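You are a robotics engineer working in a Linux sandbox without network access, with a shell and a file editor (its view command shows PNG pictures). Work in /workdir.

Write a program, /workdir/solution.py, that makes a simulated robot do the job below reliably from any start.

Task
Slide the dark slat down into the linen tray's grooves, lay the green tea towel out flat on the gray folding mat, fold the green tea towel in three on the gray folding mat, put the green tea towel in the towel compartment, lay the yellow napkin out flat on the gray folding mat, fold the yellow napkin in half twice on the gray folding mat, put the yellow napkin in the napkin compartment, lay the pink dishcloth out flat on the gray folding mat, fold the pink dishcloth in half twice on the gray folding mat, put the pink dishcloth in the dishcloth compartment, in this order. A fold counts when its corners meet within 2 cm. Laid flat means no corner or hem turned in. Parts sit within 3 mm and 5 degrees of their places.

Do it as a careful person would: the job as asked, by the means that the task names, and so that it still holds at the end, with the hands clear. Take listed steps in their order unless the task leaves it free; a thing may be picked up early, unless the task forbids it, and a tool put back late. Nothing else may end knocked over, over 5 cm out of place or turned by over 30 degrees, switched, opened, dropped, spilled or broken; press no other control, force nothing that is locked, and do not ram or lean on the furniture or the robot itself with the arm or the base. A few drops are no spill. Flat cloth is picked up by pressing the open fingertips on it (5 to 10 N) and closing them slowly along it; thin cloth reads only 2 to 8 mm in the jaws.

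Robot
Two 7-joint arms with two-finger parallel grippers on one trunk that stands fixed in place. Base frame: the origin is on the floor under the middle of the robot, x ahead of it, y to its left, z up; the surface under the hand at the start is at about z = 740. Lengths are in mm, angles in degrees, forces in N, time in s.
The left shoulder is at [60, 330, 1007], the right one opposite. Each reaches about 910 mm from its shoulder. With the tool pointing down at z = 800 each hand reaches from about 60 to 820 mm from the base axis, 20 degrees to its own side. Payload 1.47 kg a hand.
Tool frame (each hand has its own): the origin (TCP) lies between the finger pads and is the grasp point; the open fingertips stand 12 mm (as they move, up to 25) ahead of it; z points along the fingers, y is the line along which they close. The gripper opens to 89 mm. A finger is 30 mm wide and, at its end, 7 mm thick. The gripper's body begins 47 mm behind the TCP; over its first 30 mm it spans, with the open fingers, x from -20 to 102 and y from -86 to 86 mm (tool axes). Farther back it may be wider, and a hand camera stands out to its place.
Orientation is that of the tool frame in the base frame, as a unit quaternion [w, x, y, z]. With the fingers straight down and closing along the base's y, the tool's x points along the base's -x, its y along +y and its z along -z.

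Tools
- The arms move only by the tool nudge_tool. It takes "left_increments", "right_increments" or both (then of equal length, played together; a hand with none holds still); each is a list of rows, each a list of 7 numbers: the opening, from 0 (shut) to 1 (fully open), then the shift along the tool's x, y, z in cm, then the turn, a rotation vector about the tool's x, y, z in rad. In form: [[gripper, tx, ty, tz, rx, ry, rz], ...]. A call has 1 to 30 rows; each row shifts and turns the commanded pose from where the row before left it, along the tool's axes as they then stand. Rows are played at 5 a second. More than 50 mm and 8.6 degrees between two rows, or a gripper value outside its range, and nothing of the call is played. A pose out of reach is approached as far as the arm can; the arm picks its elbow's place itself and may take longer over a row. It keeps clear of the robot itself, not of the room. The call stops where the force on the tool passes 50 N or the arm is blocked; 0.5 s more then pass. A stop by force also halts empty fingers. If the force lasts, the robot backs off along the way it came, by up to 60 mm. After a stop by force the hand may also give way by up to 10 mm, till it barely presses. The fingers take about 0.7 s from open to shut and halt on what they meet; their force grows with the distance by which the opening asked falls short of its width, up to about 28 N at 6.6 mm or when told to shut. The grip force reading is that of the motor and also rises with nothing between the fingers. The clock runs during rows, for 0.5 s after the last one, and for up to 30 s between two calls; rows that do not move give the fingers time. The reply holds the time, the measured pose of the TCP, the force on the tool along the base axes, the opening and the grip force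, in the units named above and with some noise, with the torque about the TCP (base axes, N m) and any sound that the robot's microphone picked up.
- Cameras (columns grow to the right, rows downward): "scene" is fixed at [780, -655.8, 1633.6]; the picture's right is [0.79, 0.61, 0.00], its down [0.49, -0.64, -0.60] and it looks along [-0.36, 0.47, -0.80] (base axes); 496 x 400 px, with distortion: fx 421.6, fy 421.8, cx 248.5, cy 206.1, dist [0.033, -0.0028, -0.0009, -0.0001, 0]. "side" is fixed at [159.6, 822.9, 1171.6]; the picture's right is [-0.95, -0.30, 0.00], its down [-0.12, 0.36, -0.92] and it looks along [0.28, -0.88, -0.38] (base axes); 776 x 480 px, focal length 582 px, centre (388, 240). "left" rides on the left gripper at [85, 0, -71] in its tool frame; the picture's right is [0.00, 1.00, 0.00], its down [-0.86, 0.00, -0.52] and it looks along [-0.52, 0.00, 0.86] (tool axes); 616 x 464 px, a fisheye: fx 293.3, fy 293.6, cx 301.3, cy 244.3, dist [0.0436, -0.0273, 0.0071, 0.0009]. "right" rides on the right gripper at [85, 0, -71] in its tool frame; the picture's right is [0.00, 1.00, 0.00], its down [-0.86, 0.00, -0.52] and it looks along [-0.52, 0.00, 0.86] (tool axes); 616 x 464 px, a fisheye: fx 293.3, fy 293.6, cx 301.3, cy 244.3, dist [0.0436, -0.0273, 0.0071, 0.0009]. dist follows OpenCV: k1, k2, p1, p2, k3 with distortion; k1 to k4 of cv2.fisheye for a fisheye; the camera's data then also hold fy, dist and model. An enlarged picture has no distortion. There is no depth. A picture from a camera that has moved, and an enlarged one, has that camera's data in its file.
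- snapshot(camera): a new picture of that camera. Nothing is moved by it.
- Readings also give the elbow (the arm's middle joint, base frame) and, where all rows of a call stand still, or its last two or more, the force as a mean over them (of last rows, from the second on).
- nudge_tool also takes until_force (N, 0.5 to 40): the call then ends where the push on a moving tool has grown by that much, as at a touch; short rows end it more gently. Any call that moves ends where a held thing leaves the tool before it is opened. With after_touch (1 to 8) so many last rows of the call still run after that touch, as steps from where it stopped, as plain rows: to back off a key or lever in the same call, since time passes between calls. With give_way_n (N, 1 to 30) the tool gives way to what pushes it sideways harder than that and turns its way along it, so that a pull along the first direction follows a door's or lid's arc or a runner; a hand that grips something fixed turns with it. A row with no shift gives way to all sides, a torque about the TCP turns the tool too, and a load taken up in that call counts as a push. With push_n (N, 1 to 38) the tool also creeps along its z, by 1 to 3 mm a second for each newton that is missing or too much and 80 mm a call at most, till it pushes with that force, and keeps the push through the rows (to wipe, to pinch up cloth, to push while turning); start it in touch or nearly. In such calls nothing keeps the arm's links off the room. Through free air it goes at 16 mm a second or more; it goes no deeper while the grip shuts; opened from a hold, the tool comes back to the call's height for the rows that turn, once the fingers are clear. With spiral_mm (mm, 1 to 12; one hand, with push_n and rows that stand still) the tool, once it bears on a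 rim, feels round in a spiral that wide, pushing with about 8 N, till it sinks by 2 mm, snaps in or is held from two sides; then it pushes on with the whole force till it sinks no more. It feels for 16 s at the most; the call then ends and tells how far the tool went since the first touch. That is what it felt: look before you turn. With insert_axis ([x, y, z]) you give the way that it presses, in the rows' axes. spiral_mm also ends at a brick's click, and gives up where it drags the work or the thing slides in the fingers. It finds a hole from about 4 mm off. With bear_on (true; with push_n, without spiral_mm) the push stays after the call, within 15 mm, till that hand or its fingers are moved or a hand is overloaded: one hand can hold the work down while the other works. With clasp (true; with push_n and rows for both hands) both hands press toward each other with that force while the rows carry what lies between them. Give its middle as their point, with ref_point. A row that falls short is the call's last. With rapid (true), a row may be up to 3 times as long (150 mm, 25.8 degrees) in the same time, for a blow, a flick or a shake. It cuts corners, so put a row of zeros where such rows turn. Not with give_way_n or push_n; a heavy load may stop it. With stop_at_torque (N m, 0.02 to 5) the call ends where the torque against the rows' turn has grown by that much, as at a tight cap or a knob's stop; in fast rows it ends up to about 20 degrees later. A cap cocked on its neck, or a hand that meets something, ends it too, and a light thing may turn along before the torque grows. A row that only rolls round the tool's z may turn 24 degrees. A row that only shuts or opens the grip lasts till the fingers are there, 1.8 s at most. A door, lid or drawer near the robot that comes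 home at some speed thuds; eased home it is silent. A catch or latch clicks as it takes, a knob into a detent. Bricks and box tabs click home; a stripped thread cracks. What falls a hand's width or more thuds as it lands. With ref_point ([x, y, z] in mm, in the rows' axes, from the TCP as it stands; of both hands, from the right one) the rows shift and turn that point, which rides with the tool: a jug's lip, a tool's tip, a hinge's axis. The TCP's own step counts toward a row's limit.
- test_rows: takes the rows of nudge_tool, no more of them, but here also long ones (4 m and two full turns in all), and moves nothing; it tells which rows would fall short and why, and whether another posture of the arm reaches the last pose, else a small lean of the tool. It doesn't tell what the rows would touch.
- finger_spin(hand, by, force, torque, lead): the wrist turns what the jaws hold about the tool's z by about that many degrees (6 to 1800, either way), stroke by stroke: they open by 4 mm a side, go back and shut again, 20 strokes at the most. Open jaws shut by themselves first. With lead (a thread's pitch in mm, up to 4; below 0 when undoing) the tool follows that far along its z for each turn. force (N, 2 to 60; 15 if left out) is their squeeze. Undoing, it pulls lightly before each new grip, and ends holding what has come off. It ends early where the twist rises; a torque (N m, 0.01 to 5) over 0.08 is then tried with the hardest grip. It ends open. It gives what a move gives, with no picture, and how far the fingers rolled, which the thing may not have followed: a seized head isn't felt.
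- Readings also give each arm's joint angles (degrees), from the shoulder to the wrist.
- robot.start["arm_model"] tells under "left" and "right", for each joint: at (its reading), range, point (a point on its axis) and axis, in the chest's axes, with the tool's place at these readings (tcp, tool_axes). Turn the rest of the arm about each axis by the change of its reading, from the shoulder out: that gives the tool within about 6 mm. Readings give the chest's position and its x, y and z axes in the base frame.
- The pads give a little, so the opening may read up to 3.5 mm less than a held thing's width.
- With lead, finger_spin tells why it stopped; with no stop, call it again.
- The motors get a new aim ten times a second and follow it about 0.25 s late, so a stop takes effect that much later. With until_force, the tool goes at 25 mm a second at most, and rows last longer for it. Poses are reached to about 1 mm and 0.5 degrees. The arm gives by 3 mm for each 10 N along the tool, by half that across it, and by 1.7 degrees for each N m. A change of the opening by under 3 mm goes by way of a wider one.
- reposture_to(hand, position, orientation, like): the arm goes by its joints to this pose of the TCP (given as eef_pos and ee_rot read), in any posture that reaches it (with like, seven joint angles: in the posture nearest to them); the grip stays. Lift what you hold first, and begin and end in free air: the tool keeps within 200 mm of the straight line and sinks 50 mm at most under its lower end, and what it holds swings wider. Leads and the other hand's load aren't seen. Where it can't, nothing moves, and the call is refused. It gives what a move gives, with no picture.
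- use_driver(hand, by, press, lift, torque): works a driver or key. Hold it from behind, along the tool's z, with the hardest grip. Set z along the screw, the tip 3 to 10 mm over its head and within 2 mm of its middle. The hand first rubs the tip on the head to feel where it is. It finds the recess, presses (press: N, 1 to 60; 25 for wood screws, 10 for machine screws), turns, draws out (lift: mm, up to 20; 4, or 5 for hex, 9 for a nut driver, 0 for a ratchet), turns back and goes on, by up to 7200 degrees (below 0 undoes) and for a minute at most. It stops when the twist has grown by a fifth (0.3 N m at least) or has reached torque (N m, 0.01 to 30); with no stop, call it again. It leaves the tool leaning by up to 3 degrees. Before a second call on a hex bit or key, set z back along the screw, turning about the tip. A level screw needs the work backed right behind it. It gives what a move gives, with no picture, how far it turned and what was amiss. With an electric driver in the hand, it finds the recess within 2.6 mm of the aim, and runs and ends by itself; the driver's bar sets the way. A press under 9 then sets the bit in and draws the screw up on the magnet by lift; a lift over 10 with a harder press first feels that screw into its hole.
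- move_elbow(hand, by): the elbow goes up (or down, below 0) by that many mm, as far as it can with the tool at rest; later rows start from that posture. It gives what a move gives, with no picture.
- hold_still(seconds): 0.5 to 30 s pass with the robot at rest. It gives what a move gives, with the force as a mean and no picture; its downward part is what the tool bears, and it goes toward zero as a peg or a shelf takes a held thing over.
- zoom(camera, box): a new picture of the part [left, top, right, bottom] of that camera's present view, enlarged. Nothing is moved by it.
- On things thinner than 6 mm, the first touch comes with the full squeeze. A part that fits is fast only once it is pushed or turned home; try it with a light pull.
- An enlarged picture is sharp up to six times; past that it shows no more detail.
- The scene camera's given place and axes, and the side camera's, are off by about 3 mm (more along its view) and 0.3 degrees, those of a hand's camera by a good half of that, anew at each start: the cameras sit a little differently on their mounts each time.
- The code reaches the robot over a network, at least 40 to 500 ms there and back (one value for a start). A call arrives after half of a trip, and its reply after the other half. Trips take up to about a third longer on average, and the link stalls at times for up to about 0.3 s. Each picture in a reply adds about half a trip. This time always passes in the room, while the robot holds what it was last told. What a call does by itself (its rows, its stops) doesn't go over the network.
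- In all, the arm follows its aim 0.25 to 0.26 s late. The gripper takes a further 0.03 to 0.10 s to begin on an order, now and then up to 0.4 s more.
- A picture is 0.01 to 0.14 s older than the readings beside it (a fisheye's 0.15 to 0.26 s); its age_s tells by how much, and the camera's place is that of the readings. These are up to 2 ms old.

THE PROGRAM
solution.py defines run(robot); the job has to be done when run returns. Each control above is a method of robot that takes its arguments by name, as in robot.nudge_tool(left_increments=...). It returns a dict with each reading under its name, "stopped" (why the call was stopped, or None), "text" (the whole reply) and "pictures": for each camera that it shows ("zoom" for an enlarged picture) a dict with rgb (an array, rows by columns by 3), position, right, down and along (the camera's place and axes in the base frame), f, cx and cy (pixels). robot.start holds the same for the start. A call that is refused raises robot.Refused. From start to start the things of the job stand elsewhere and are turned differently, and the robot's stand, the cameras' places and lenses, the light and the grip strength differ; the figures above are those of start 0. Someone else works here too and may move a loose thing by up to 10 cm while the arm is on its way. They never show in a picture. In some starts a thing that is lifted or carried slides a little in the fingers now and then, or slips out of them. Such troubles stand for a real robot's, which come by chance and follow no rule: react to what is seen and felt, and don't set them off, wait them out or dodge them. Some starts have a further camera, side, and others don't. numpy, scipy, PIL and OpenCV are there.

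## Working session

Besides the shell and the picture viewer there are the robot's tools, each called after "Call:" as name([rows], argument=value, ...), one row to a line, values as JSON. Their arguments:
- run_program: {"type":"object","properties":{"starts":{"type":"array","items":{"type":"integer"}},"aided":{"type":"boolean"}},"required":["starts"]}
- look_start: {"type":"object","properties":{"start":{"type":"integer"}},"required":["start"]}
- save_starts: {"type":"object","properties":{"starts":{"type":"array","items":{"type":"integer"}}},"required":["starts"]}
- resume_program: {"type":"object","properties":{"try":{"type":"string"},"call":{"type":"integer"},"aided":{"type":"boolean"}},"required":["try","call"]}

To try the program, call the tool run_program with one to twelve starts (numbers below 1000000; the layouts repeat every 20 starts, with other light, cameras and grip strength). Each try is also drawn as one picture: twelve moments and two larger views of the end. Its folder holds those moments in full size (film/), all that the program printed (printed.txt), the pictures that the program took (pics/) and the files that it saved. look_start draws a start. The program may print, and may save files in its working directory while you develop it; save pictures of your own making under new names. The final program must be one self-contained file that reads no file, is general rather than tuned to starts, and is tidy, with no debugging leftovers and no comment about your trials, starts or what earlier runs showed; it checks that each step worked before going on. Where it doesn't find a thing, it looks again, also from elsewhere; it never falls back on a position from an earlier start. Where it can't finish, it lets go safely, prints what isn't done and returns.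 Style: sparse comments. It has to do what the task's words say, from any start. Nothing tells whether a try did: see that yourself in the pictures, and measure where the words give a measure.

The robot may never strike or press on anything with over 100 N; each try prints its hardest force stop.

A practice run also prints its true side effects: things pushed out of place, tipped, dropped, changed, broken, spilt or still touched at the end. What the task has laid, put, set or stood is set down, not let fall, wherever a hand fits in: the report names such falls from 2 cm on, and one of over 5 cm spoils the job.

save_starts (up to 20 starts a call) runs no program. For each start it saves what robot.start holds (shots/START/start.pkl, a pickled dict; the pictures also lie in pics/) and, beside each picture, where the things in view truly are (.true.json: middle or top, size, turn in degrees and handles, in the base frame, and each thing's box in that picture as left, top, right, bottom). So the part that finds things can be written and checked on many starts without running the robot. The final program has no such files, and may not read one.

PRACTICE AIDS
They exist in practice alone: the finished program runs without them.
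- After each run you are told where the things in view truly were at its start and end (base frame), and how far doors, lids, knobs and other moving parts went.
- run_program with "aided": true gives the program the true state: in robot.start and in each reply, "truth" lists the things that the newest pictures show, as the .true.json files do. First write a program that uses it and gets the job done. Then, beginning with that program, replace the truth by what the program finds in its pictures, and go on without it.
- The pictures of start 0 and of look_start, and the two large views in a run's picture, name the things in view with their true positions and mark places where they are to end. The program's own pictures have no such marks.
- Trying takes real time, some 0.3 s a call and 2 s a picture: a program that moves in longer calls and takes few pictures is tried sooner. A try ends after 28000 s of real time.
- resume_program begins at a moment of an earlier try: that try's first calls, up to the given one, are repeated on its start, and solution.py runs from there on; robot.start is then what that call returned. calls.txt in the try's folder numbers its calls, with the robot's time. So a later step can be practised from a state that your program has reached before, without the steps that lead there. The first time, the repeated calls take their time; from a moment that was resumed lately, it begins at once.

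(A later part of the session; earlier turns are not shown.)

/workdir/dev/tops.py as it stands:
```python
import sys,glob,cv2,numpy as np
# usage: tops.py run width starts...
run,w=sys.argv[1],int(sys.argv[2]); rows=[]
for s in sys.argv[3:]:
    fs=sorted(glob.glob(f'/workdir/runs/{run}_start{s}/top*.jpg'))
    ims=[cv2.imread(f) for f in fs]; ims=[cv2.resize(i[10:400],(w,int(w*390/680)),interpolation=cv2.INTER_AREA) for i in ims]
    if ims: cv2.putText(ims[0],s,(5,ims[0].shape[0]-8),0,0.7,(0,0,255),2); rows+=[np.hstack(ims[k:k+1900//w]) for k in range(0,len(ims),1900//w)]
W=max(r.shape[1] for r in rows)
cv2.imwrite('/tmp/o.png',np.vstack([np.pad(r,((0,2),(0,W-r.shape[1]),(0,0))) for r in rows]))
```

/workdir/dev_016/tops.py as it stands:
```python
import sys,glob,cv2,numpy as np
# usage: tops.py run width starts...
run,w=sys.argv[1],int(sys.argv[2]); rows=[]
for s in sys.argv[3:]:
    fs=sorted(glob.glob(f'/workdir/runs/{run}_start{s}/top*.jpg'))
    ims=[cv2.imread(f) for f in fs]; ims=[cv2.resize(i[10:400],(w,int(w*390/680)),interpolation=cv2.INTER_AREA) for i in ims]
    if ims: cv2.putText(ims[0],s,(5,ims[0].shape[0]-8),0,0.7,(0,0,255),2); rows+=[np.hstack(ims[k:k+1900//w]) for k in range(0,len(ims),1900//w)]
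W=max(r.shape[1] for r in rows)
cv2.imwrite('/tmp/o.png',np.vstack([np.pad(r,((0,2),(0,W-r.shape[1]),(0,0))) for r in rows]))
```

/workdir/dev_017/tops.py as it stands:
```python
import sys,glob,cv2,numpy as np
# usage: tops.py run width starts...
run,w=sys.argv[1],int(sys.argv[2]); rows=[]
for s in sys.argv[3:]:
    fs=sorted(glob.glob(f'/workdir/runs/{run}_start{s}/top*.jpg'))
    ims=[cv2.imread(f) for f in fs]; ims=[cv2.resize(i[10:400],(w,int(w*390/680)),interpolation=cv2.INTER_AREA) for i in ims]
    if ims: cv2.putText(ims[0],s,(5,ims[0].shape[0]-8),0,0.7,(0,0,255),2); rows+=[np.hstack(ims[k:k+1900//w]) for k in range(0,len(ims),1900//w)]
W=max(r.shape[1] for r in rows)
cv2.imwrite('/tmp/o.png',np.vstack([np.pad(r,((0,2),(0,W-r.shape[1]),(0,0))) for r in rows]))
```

Call:
run_program(starts=[1,13,19,15,2,8,39,34,11,38,45,12])

```text
start 1: the program ran to its end; ended at 417 s after 170 calls; force stops 0; side effects: none; picture: runs/018_start1/film.png
truly, at the start (base frame, mm): dark slat middle [500.0, -452.0, 773.0], turned 17.0 degrees; green tea towel middle [374.0, -418.0, 758.0]; gray folding mat top [401.0, -70.0, 743.0], turned -90.0 degrees; towel compartment top [652.0, -314.0, 746.0], turned -90.0 degrees; yellow napkin middle [387.0, 293.0, 759.0]; napkin compartment top [652.0, -53.0, 746.0], turned -90.0 degrees; pink dishcloth middle [540.0, 346.0, 756.0]; dishcloth compartment top [652.0, 131.0, 746.0], turned -90.0 degrees; linen tray middle [652.0, -130.0, 761.0], turned -90.0 degrees; slat stand middle [500.0, -452.0, 751.0], turned 17.0 degrees
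truly, at the end (base frame, mm): dark slat middle [500.0, -452.0, 773.0], turned 17.0 degrees; green tea towel middle [397.0, -29.0, 745.0]; gray folding mat top [401.0, -70.0, 743.0], turned -90.0 degrees; towel compartment top [652.0, -314.0, 746.0], turned -90.0 degrees; yellow napkin middle [387.0, 293.0, 759.0]; napkin compartment top [652.0, -53.0, 746.0], turned -90.0 degrees; pink dishcloth middle [540.0, 346.0, 756.0]; dishcloth compartment top [652.0, 131.0, 746.0], turned -90.0 degrees; slat stand middle [500.0, -452.0, 751.0], turned 17.0 degrees; linen tray middle [652.0, -130.0, 761.0], turned -90.0 degrees
135 green stopped in row 3 (left hand): the held thing left the tool; the comman
Not done: folding and putting away the green tea towel

start 13: the program ran to its end; ended at 415 s after 202 calls; force stops 0; side effects: none; picture: runs/018_start13/film.png
truly, at the start (base frame, mm): dark slat middle [498.0, -494.0, 773.0], turned 18.0 degrees; green tea towel middle [374.0, -418.0, 758.0]; gray folding mat top [401.0, -70.0, 743.0], turned -90.0 degrees; towel compartment top [652.0, -314.0, 746.0], turned -90.0 degrees; yellow napkin middle [387.0, 293.0, 759.0]; napkin compartment top [652.0, -53.0, 746.0], turned -90.0 degrees; pink dishcloth middle [540.0, 346.0, 756.0]; dishcloth compartment top [652.0, 131.0, 746.0], turned -90.0 degrees; linen tray middle [652.0, -130.0, 761.0], turned -90.0 degrees; slat stand middle [498.0, -494.0, 751.0], turned 18.0 degrees
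truly, at the end (base frame, mm): dark slat middle [498.0, -494.0, 773.0], turned 18.0 degrees; green tea towel middle [429.0, -53.0, 753.0]; gray folding mat top [401.0, -70.0, 743.0], turned -90.0 degrees; towel compartment top [652.0, -314.0, 746.0], turned -90.0 degrees; yellow napkin middle [387.0, 293.0, 759.0]; napkin compartment top [652.0, -53.0, 746.0], turned -90.0 degrees; pink dishcloth middle [540.0, 346.0, 756.0]; dishcloth compartment top [652.0, 131.0, 746.0], turned -90.0 degrees; slat stand middle [498.0, -494.0, 751.0], turned 18.0 degrees; linen tray middle [652.0, -130.0, 761.0], turned -90.0 degrees
247 green a hand could not get to its place
Not done: folding and putting away the green tea towel

start 19: the program ran to its end; ended at 407 s after 205 calls; force stops 0; side effects: none; picture: runs/018_start19/film.png
truly, at the start (base frame, mm): dark slat middle [493.0, -455.0, 773.0], turned 24.0 degrees; green tea towel middle [374.0, -418.0, 758.0]; gray folding mat top [401.0, -70.0, 743.0], turned -90.0 degrees; towel compartment top [652.0, -314.0, 746.0], turned -90.0 degrees; yellow napkin middle [387.0, 293.0, 759.0]; napkin compartment top [652.0, -53.0, 746.0], turned -90.0 degrees; pink dishcloth middle [540.0, 346.0, 756.0]; dishcloth compartment top [652.0, 131.0, 746.0], turned -90.0 degrees; slat stand middle [493.0, -455.0, 751.0], turned 24.0 degrees; linen tray middle [652.0, -130.0, 761.0], turned -90.0 degrees
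truly, at the end (base frame, mm): dark slat middle [493.0, -455.0, 773.0], turned 24.0 degrees; green tea towel middle [395.0, -41.0, 747.0]; gray folding mat top [401.0, -70.0, 743.0], turned -90.0 degrees; towel compartment top [652.0, -314.0, 746.0], turned -90.0 degrees; yellow napkin middle [387.0, 293.0, 759.0]; napkin compartment top [652.0, -53.0, 746.0], turned -90.0 degrees; pink dishcloth middle [540.0, 346.0, 756.0]; dishcloth compartment top [652.0, 131.0, 746.0], turned -90.0 degrees; slat stand middle [493.0, -455.0, 751.0], turned 24.0 degrees; linen tray middle [652.0, -130.0, 761.0], turned -90.0 degrees
Not done: folding and putting away the green tea towel

start 15: the program ran to its end; ended at 405 s after 217 calls; force stops 14, the hardest at 72 N; side effects: none; picture: runs/018_start15/film.png
truly, at the start (base frame, mm): dark slat middle [489.0, -475.0, 773.0], turned 33.0 degrees; green tea towel middle [374.0, -418.0, 758.0]; gray folding mat top [401.0, -70.0, 743.0], turned -90.0 degrees; towel compartment top [652.0, -314.0, 746.0], turned -90.0 degrees; yellow napkin middle [387.0, 293.0, 759.0]; napkin compartment top [652.0, -53.0, 746.0], turned -90.0 degrees; pink dishcloth middle [540.0, 346.0, 756.0]; dishcloth compartment top [652.0, 131.0, 746.0], turned -90.0 degrees; linen tray middle [652.0, -130.0, 761.0], turned -90.0 degrees; slat stand middle [489.0, -475.0, 751.0], turned 33.0 degrees
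truly, at the end (base frame, mm): dark slat middle [489.0, -475.0, 773.0], turned 33.0 degrees; green tea towel middle [391.0, -56.0, 750.0]; gray folding mat top [401.0, -70.0, 743.0], turned -90.0 degrees; towel compartment top [652.0, -314.0, 746.0], turned -90.0 degrees; yellow napkin middle [387.0, 293.0, 759.0]; napkin compartment top [652.0, -53.0, 746.0], turned -90.0 degrees; pink dishcloth middle [540.0, 346.0, 756.0]; dishcloth compartment top [652.0, 131.0, 746.0], turned -90.0 degrees; slat stand middle [489.0, -475.0, 751.0], turned 33.0 degrees; linen tray middle [652.0, -130.0, 761.0], turned -90.0 degrees
eft hand): the arm was blocked (arm near the other 
166 green stopped in row 1 (left hand): the arm was blocked (arm near the other 
168 green stopped in row 1 (left hand): the arm was blocked (arm near the other 
171 green stopped in row 1 (left hand): the arm was blocked (arm near the other 
173 green stopped in row 1 (left hand): the arm was blocked (arm near the other 
175 green stopped in row 1 (left hand): the arm was blocked (arm near the other 
178 green stopped in row 1 (left hand): the arm was blocked (arm near the other 
180 green stopped in row 1 (left hand): the arm was blocked (arm near the other 
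182 green stopped in row 1 (left hand): the arm was blocked (arm near the other 
184 green stopped in row 1 (left hand): the arm was blocked (arm near the other 
186 green stopped in row 1 (left hand): the arm was blocked (arm near the other 
188 green stopped in row 1 (left hand): the arm was blocked (arm near the other 
190 green stopped in row 1 (left hand): the arm was blocked (arm near the other 
192 green stopped in row 1 (left hand): the arm was blocked (arm near the other 
194 green stopped in row 1 (left hand): the arm was blocked (arm near the other 
196 green stopped in row 1 (left hand): the arm was blocked (arm near the other 
200 green a hand could not get to its place
203 green stopped in row 3 (right hand): the force on the tool passed its limit 
205 green stopped in row 2 (right hand): the force on the tool passed its limit 
207 green stopped in row 2 (left hand): the force on the tool passed its limit a
210 green stopped in row 2 (right hand): the force on the tool passed its limit 
212 green stopped in row 2 (right hand): the force on the tool passed its limit 
214 green stopped in row 2 (right hand): the force on the tool passed its limit 
217 green stopped in row 2 (right hand): the force on the tool passed its limit 
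219 green stopped in row 2 (right hand): the force on the tool passed its limit 
221 green stopped in row 2 (left hand): the force on the tool passed its limit a
224 green stopped in row 2 (right hand): the force on the tool passed its limit 
226 green stopped in row 2 (right hand): the force on the tool passed its limit 
228 green stopped in row 2 (left hand): the force on the tool passed its limit a
230 green stopped in row 2 (left hand): the force on the tool passed its limit a
233 green stopped in row 2 (left hand): the force on the tool passed its limit a
Not done: folding and putting away the green tea towel

start 2: the program ran to its end; ended at 410 s after 210 calls; force stops 1, the hardest at 50 N; side effects: none; picture: runs/018_start2/film.png
truly, at the start (base frame, mm): dark slat middle [499.0, -445.0, 773.0], turned -2.0 degrees; green tea towel middle [374.0, -418.0, 758.0]; gray folding mat top [401.0, -70.0, 743.0], turned -90.0 degrees; towel compartment top [652.0, -314.0, 746.0], turned -90.0 degrees; yellow napkin middle [387.0, 293.0, 759.0]; napkin compartment top [652.0, -53.0, 746.0], turned -90.0 degrees; pink dishcloth middle [540.0, 346.0, 756.0]; dishcloth compartment top [652.0, 131.0, 746.0], turned -90.0 degrees; linen tray middle [652.0, -130.0, 761.0], turned -90.0 degrees; slat stand middle [499.0, -445.0, 751.0], turned -2.0 degrees
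truly, at the end (base frame, mm): dark slat middle [499.0, -445.0, 773.0], turned -2.0 degrees; green tea towel middle [374.0, -418.0, 758.0]; gray folding mat top [401.0, -70.0, 743.0], turned -90.0 degrees; towel compartment top [652.0, -314.0, 746.0], turned -90.0 degrees; yellow napkin middle [451.0, 2.0, 747.0]; napkin compartment top [652.0, -53.0, 746.0], turned -90.0 degrees; pink dishcloth middle [541.0, 347.0, 756.0]; dishcloth compartment top [652.0, 131.0, 746.0], turned -90.0 degrees; slat stand middle [499.0, -445.0, 751.0], turned -2.0 degrees; linen tray middle [652.0, -130.0, 761.0], turned -90.0 degrees
213 yellow stopped in row 3 (left hand): the force on the tool passed its limit a
Not done: folding and putting away the yellow napkin

start 8: the program ran to its end; ended at 421 s after 206 calls; force stops 0; side effects: none; picture: runs/018_start8/film.png
truly, at the start (base frame, mm): dark slat middle [491.0, -445.0, 773.0], turned -8.0 degrees; green tea towel middle [374.0, -418.0, 758.0]; gray folding mat top [401.0, -70.0, 743.0], turned -90.0 degrees; towel compartment top [652.0, -314.0, 746.0], turned -90.0 degrees; yellow napkin middle [387.0, 293.0, 759.0]; napkin compartment top [652.0, -53.0, 746.0], turned -90.0 degrees; pink dishcloth middle [540.0, 346.0, 756.0]; dishcloth compartment top [652.0, 131.0, 746.0], turned -90.0 degrees; linen tray middle [652.0, -130.0, 761.0], turned -90.0 degrees; slat stand middle [491.0, -445.0, 751.0], turned -8.0 degrees
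truly, at the end (base frame, mm): dark slat middle [491.0, -445.0, 773.0], turned -8.0 degrees; green tea towel middle [374.0, -418.0, 758.0]; gray folding mat top [401.0, -70.0, 743.0], turned -90.0 degrees; towel compartment top [652.0, -314.0, 746.0], turned -90.0 degrees; yellow napkin middle [470.0, -26.0, 748.0]; napkin compartment top [652.0, -53.0, 746.0], turned -90.0 degrees; pink dishcloth middle [541.0, 347.0, 755.0]; dishcloth compartment top [652.0, 131.0, 746.0], turned -90.0 degrees; slat stand middle [491.0, -445.0, 751.0], turned -8.0 degrees; linen tray middle [652.0, -130.0, 761.0], turned -90.0 degrees
Not done: folding and putting away the yellow napkin

start 39: the program ran to its end; ended at 426 s after 218 calls; force stops 1, the hardest at 50 N; side effects: none; picture: runs/018_start39/film.png
truly, at the start (base frame, mm): dark slat middle [493.0, -455.0, 773.0], turned 24.0 degrees; green tea towel middle [374.0, -418.0, 758.0]; gray folding mat top [401.0, -70.0, 743.0], turned -90.0 degrees; towel compartment top [652.0, -314.0, 746.0], turned -90.0 degrees; yellow napkin middle [387.0, 293.0, 759.0]; napkin compartment top [652.0, -53.0, 746.0], turned -90.0 degrees; pink dishcloth middle [540.0, 346.0, 756.0]; dishcloth compartment top [652.0, 131.0, 746.0], turned -90.0 degrees; linen tray middle [652.0, -130.0, 761.0], turned -90.0 degrees; slat stand middle [493.0, -455.0, 751.0], turned 24.0 degrees
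truly, at the end (base frame, mm): dark slat middle [493.0, -455.0, 773.0], turned 24.0 degrees; green tea towel middle [374.0, -418.0, 758.0]; gray folding mat top [401.0, -70.0, 743.0], turned -90.0 degrees; towel compartment top [652.0, -314.0, 746.0], turned -90.0 degrees; yellow napkin middle [381.0, 6.0, 746.0]; napkin compartment top [652.0, -53.0, 746.0], turned -90.0 degrees; pink dishcloth middle [541.0, 347.0, 756.0]; dishcloth compartment top [652.0, 131.0, 746.0], turned -90.0 degrees; slat stand middle [493.0, -455.0, 751.0], turned 24.0 degrees; linen tray middle [652.0, -130.0, 761.0], turned -90.0 degrees
164 yellow stopped in row 16 (right hand): the force on the tool passed its limit
Not done: folding and putting away the yellow napkin

start 34: the program ran to its end; ended at 430 s after 199 calls; force stops 0; side effects: none; picture: runs/018_start34/film.png
truly, at the start (base frame, mm): dark slat middle [489.0, -424.0, 773.0], turned 16.0 degrees; green tea towel middle [374.0, -418.0, 758.0]; gray folding mat top [401.0, -70.0, 743.0], turned -90.0 degrees; towel compartment top [652.0, -314.0, 746.0], turned -90.0 degrees; yellow napkin middle [387.0, 293.0, 759.0]; napkin compartment top [652.0, -53.0, 746.0], turned -90.0 degrees; pink dishcloth middle [540.0, 346.0, 756.0]; dishcloth compartment top [652.0, 131.0, 746.0], turned -90.0 degrees; linen tray middle [652.0, -130.0, 761.0], turned -90.0 degrees; slat stand middle [489.0, -424.0, 751.0], turned 16.0 degrees
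truly, at the end (base frame, mm): dark slat middle [489.0, -424.0, 773.0], turned 16.0 degrees; green tea towel middle [374.0, -418.0, 758.0]; gray folding mat top [401.0, -70.0, 743.0], turned -90.0 degrees; towel compartment top [652.0, -314.0, 746.0], turned -90.0 degrees; yellow napkin middle [403.0, -15.0, 745.0]; napkin compartment top [652.0, -53.0, 746.0], turned -90.0 degrees; pink dishcloth middle [541.0, 347.0, 756.0]; dishcloth compartment top [652.0, 131.0, 746.0], turned -90.0 degrees; slat stand middle [489.0, -424.0, 751.0], turned 16.0 degrees; linen tray middle [652.0, -130.0, 761.0], turned -90.0 degrees
270 yellow stopped in row 5 (left hand): the held thing left the tool; the comman
Not done: folding and putting away the yellow napkin

start 11: the program ran to its end; ended at 427 s after 184 calls; force stops 0; side effects: none; picture: runs/018_start11/film.png
truly, at the start (base frame, mm): dark slat middle [491.0, -431.0, 773.0], turned -7.0 degrees; green tea towel middle [374.0, -418.0, 758.0]; gray folding mat top [401.0, -70.0, 743.0], turned -90.0 degrees; towel compartment top [652.0, -314.0, 746.0], turned -90.0 degrees; yellow napkin middle [387.0, 293.0, 759.0]; napkin compartment top [652.0, -53.0, 746.0], turned -90.0 degrees; pink dishcloth middle [540.0, 346.0, 756.0]; dishcloth compartment top [652.0, 131.0, 746.0], turned -90.0 degrees; linen tray middle [652.0, -130.0, 761.0], turned -90.0 degrees; slat stand middle [491.0, -431.0, 751.0], turned -7.0 degrees
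truly, at the end (base frame, mm): dark slat middle [491.0, -431.0, 773.0], turned -7.0 degrees; green tea towel middle [374.0, -418.0, 758.0]; gray folding mat top [401.0, -70.0, 743.0], turned -90.0 degrees; towel compartment top [652.0, -314.0, 746.0], turned -90.0 degrees; yellow napkin middle [387.0, 293.0, 759.0]; napkin compartment top [652.0, -53.0, 746.0], turned -90.0 degrees; pink dishcloth middle [405.0, -162.0, 752.0]; dishcloth compartment top [652.0, 131.0, 746.0], turned -90.0 degrees; slat stand middle [491.0, -431.0, 751.0], turned -7.0 degrees; linen tray middle [652.0, -130.0, 761.0], turned -90.0 degrees
Not done: folding and putting away the pink dishcloth

start 38: the program ran to its end; ended at 423 s after 222 calls; force stops 0; side effects: none; picture: runs/018_start38/film.png
truly, at the start (base frame, mm): dark slat middle [465.0, -496.0, 773.0], turned 4.0 degrees; green tea towel middle [374.0, -418.0, 758.0]; gray folding mat top [401.0, -70.0, 743.0], turned -90.0 degrees; towel compartment top [652.0, -314.0, 746.0], turned -90.0 degrees; yellow napkin middle [387.0, 293.0, 759.0]; napkin compartment top [652.0, -53.0, 746.0], turned -90.0 degrees; pink dishcloth middle [540.0, 346.0, 756.0]; dishcloth compartment top [652.0, 131.0, 746.0], turned -90.0 degrees; linen tray middle [652.0, -130.0, 761.0], turned -90.0 degrees; slat stand middle [465.0, -496.0, 751.0], turned 4.0 degrees
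truly, at the end (base frame, mm): dark slat middle [465.0, -496.0, 773.0], turned 4.0 degrees; green tea towel middle [374.0, -418.0, 758.0]; gray folding mat top [401.0, -70.0, 743.0], turned -90.0 degrees; towel compartment top [652.0, -314.0, 746.0], turned -90.0 degrees; yellow napkin middle [387.0, 293.0, 759.0]; napkin compartment top [652.0, -53.0, 746.0], turned -90.0 degrees; pink dishcloth middle [419.0, -69.0, 750.0]; dishcloth compartment top [652.0, 131.0, 746.0], turned -90.0 degrees; slat stand middle [465.0, -496.0, 751.0], turned 4.0 degrees; linen tray middle [652.0, -130.0, 761.0], turned -90.0 degrees
Not done: folding and putting away the pink dishcloth

start 45: the program ran to its end; ended at 406 s after 203 calls; force stops 1, the hardest at 50 N; side effects: none; picture: runs/018_start45/film.png
truly, at the start (base frame, mm): dark slat middle [477.0, -496.0, 773.0], turned -18.0 degrees; green tea towel middle [374.0, -418.0, 758.0]; gray folding mat top [401.0, -70.0, 743.0], turned -90.0 degrees; towel compartment top [652.0, -314.0, 746.0], turned -90.0 degrees; yellow napkin middle [387.0, 293.0, 759.0]; napkin compartment top [652.0, -53.0, 746.0], turned -90.0 degrees; pink dishcloth middle [540.0, 346.0, 756.0]; dishcloth compartment top [652.0, 131.0, 746.0], turned -90.0 degrees; linen tray middle [652.0, -130.0, 761.0], turned -90.0 degrees; slat stand middle [477.0, -496.0, 751.0], turned -18.0 degrees
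truly, at the end (base frame, mm): dark slat middle [477.0, -496.0, 773.0], turned -18.0 degrees; green tea towel middle [374.0, -418.0, 758.0]; gray folding mat top [401.0, -70.0, 743.0], turned -90.0 degrees; towel compartment top [652.0, -314.0, 746.0], turned -90.0 degrees; yellow napkin middle [387.0, 293.0, 759.0]; napkin compartment top [652.0, -53.0, 746.0], turned -90.0 degrees; pink dishcloth middle [368.0, 27.0, 746.0]; dishcloth compartment top [652.0, 131.0, 746.0], turned -90.0 degrees; slat stand middle [477.0, -496.0, 751.0], turned -18.0 degrees; linen tray middle [652.0, -130.0, 761.0], turned -90.0 degrees
168 pink stopped in row 6 (right hand): the force on the tool passed its limit 
Not done: folding and putting away the pink dishcloth

start 12: the program ran to its end; ended at 412 s after 219 calls; force stops 0; side effects: none; picture: runs/018_start12/film.png
truly, at the start (base frame, mm): dark slat middle [479.0, -466.0, 773.0], turned -20.0 degrees; green tea towel middle [374.0, -418.0, 758.0]; gray folding mat top [401.0, -70.0, 743.0], turned -90.0 degrees; towel compartment top [652.0, -314.0, 746.0], turned -90.0 degrees; yellow napkin middle [387.0, 293.0, 759.0]; napkin compartment top [652.0, -53.0, 746.0], turned -90.0 degrees; pink dishcloth middle [541.0, 346.0, 756.0]; dishcloth compartment top [652.0, 131.0, 746.0], turned -90.0 degrees; linen tray middle [652.0, -130.0, 761.0], turned -90.0 degrees; slat stand middle [479.0, -466.0, 751.0], turned -20.0 degrees
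truly, at the end (base frame, mm): dark slat middle [479.0, -466.0, 773.0], turned -20.0 degrees; green tea towel middle [374.0, -418.0, 758.0]; gray folding mat top [401.0, -70.0, 743.0], turned -90.0 degrees; towel compartment top [652.0, -314.0, 746.0], turned -90.0 degrees; yellow napkin middle [387.0, 293.0, 759.0]; napkin compartment top [652.0, -53.0, 746.0], turned -90.0 degrees; pink dishcloth middle [411.0, -30.0, 747.0]; dishcloth compartment top [652.0, 131.0, 746.0], turned -90.0 degrees; slat stand middle [479.0, -466.0, 751.0], turned -20.0 degrees; linen tray middle [652.0, -130.0, 761.0], turned -90.0 degrees
Not done: folding and putting away the pink dishcloth
```

```bash
cd /workdir; python3 dev/tops.py 018 236 1 13 19 15; grep -n -m1 -B7 -A3 "arm near" runs/018_start15/log.txt | cut -c1-330
```

```text
96-  146.5 n6 l [329, 44, 745, 94, 0, 0, 0] err [-1.4, -1.7, 1.0, 0.1] F [-1.8, -1.4, 5.2] w 2.7 q [39, 8, 8, 145, -3, 26, -37] | r [486, 56, 744, -86, 0, 0, 0] err [-1.2, -0.9, 2.8, 0.1] F [0.3, 0.3, 3.9] w 3.4 q [81, 46, -46, 101, 41, 51, -78] 
97-PINCH [('left', 2.7), ('right', 3.4)]
98-  147.7 n4 l [321, 144, 869, 94, 0, 0, 0] err [4.1, -81.8, -103.2, 0.1] F [0.3, 0.2, -0.1] w 2.7 q [38, 3, 8, 148, 0, 30, -40] | r [480, 156, 869, -86, 0, 0, 0] err [0.3, -73.4, -93.9, 0.1] F [0.2, -0.1, -1.0] w 3.4 q [82, 45, -46, 96, 38, 56, -73] STOP astray // left hand out of reach, approached as far as the arm can: row 1
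99-  149.0 n4 l [321, 144, 869, 94, 0, 0, 0] err [4.5, -82.5, -103.1, 0.1] F [-0.0, 0.2, -0.0] w 2.7 q [38, 3, 8, 148, 0, 30, -40] | r [480, 156, 869, -86, 0, 0, 0] err [0.2, -73.5, -93.9, 0.0] F [-0.1, 0.0, -0.2] w 3.4 q [82, 45, -46, 96, 38, 56, -73] STOP astray // 
100-SETBACK a hand could not get to its place
101-  150.6 n4 l [325, 61, 900, 94, 0, 0, 40] err [0.6, -0.4, -55.1, 0.0] F [-0.3, 0.0, -0.4] w 39.6 q [37, -9, 8, 144, 2, 45, -42] | r [481, 82, 900, -86, 0, 0, 40] err [1.1, -1.8, -41.3, 0.0] F [0.3, 0.6, -0.1] w 40.2 q [84, 38, -51, 93, 32, 65, -70] STOP astray // left hand out of reach, approached as far as the arm can: row 
102-  151.9 n4 l [325, 61, 900, 94, 0, 0, 40] err [0.6, -0.5, -55.2, 0.0] F [-0.0, -0.0, 0.1] w 39.6 q [37, -9, 8, 144, 2, 45, -42] | r [481, 82, 900, -86, 0, 0, 40] err [1.3, -2.3, -41.4, 0.0] F [0.1, 0.4, -0.0] w 40.2 q [84, 38, -51, 93, 32, 65, -70] STOP astray // 
103:  152.7 n7 r [328, -70, 1040, -180, 12, 0, 89] err [153.8, 149.7, -181.4, 94.4] F [0.2, -0.2, 0.3] w 48.5 q [84, 38, -51, 93, 32, 65, -70] | l [400, 290, 980, 180, 0, 0, 40] err [-74.0, -229.5, -135.2, -85.5] F [0.2, -0.4, 0.4] w 39.6 q [37, -9, 8, 144, 2, 45, -42] STOP stopped in row 1 (left hand): the arm was blocked (arm 
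104-SETBACK stopped in row 1 (left hand): the arm was blocked (arm near the other arm); the commanded pose is now the measured one
105-  153.9 n3 l [326, 60, 900, 94, 0, 0, 40] err [0.6, 0.2, -47.7, 0.0] F [0.1, -0.3, 0.2] w 39.6 q [37, -10, 8, 143, 2, 46, -42] | r [482, 80, 900, -86, 0, 0, 40] err [0.1, -0.3, -19.7, -0.0] F [-0.4, -0.3, 0.5] w 40.5 q [84, 37, -52, 92, 31, 67, -69] STOP astray // left hand out of reach, approached as far as the arm can: row
106-  155.2 n3 l [326, 60, 900, 94, 0, 0, 40] err [0.5, 0.1, -47.6, 0.0] F [0.1, -0.1, -0.1] w 39.6 q [37, -10, 8, 143, 2, 46, -42] | r [482, 80, 900, -86, 0, 0, 40] err [0.3, -0.1, -19.4, -0.0] F [0.2, -0.2, -0.2] w 40.5 q [84, 37, -52, 91, 31, 67, -69] STOP astray // stops so far: 1
```

View /tmp/o.png

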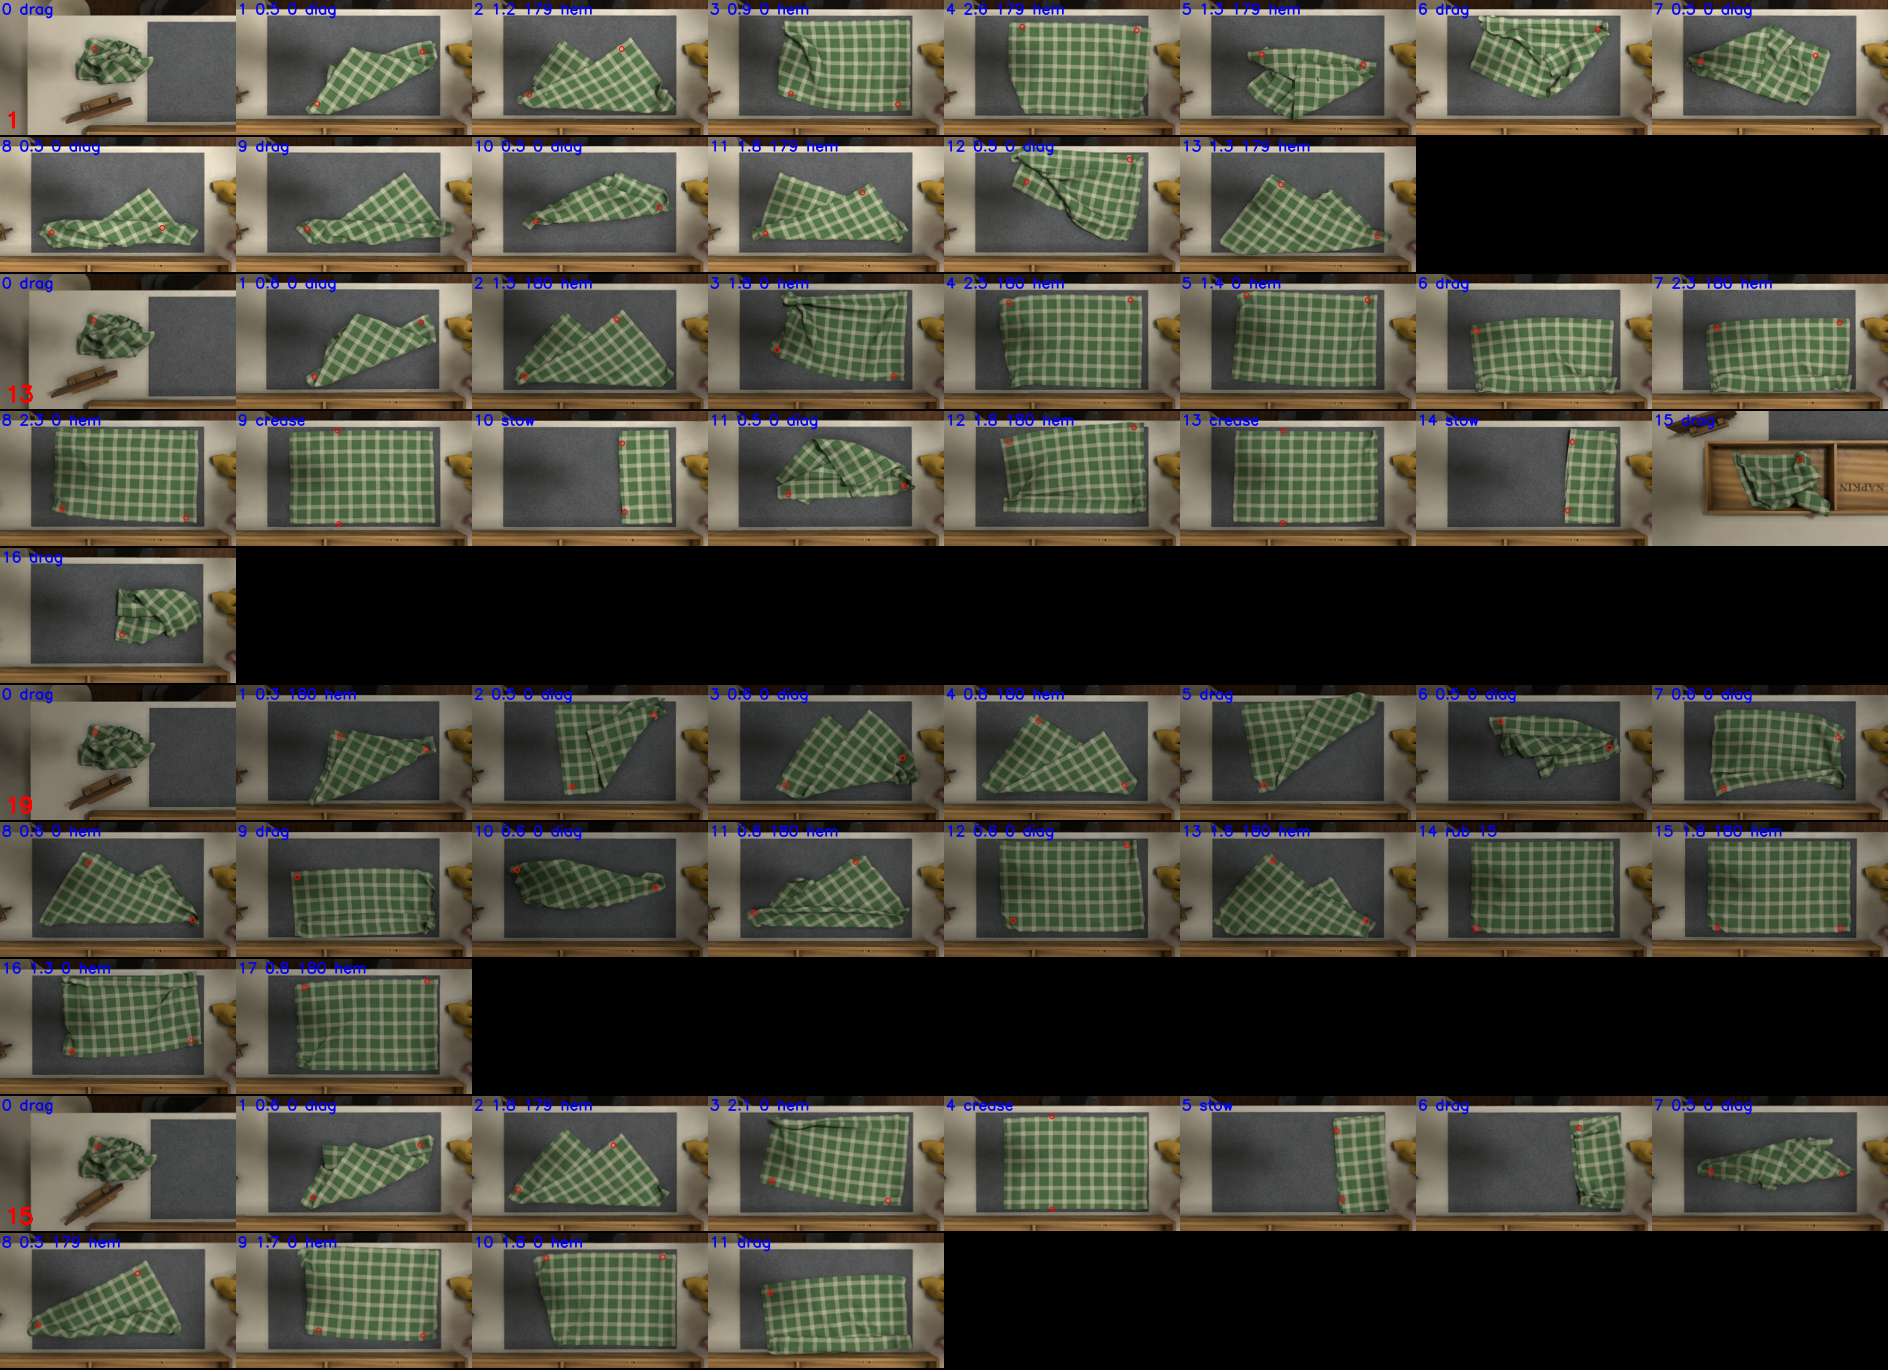

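```bash
cd /workdir; python3 dev/tops.py 018 236 2 8 39 34; cp /tmp/o.png /tmp/o1.png; python3 dev/tops.py 018 236 11 38 45 12
```

```text
(no output)
```

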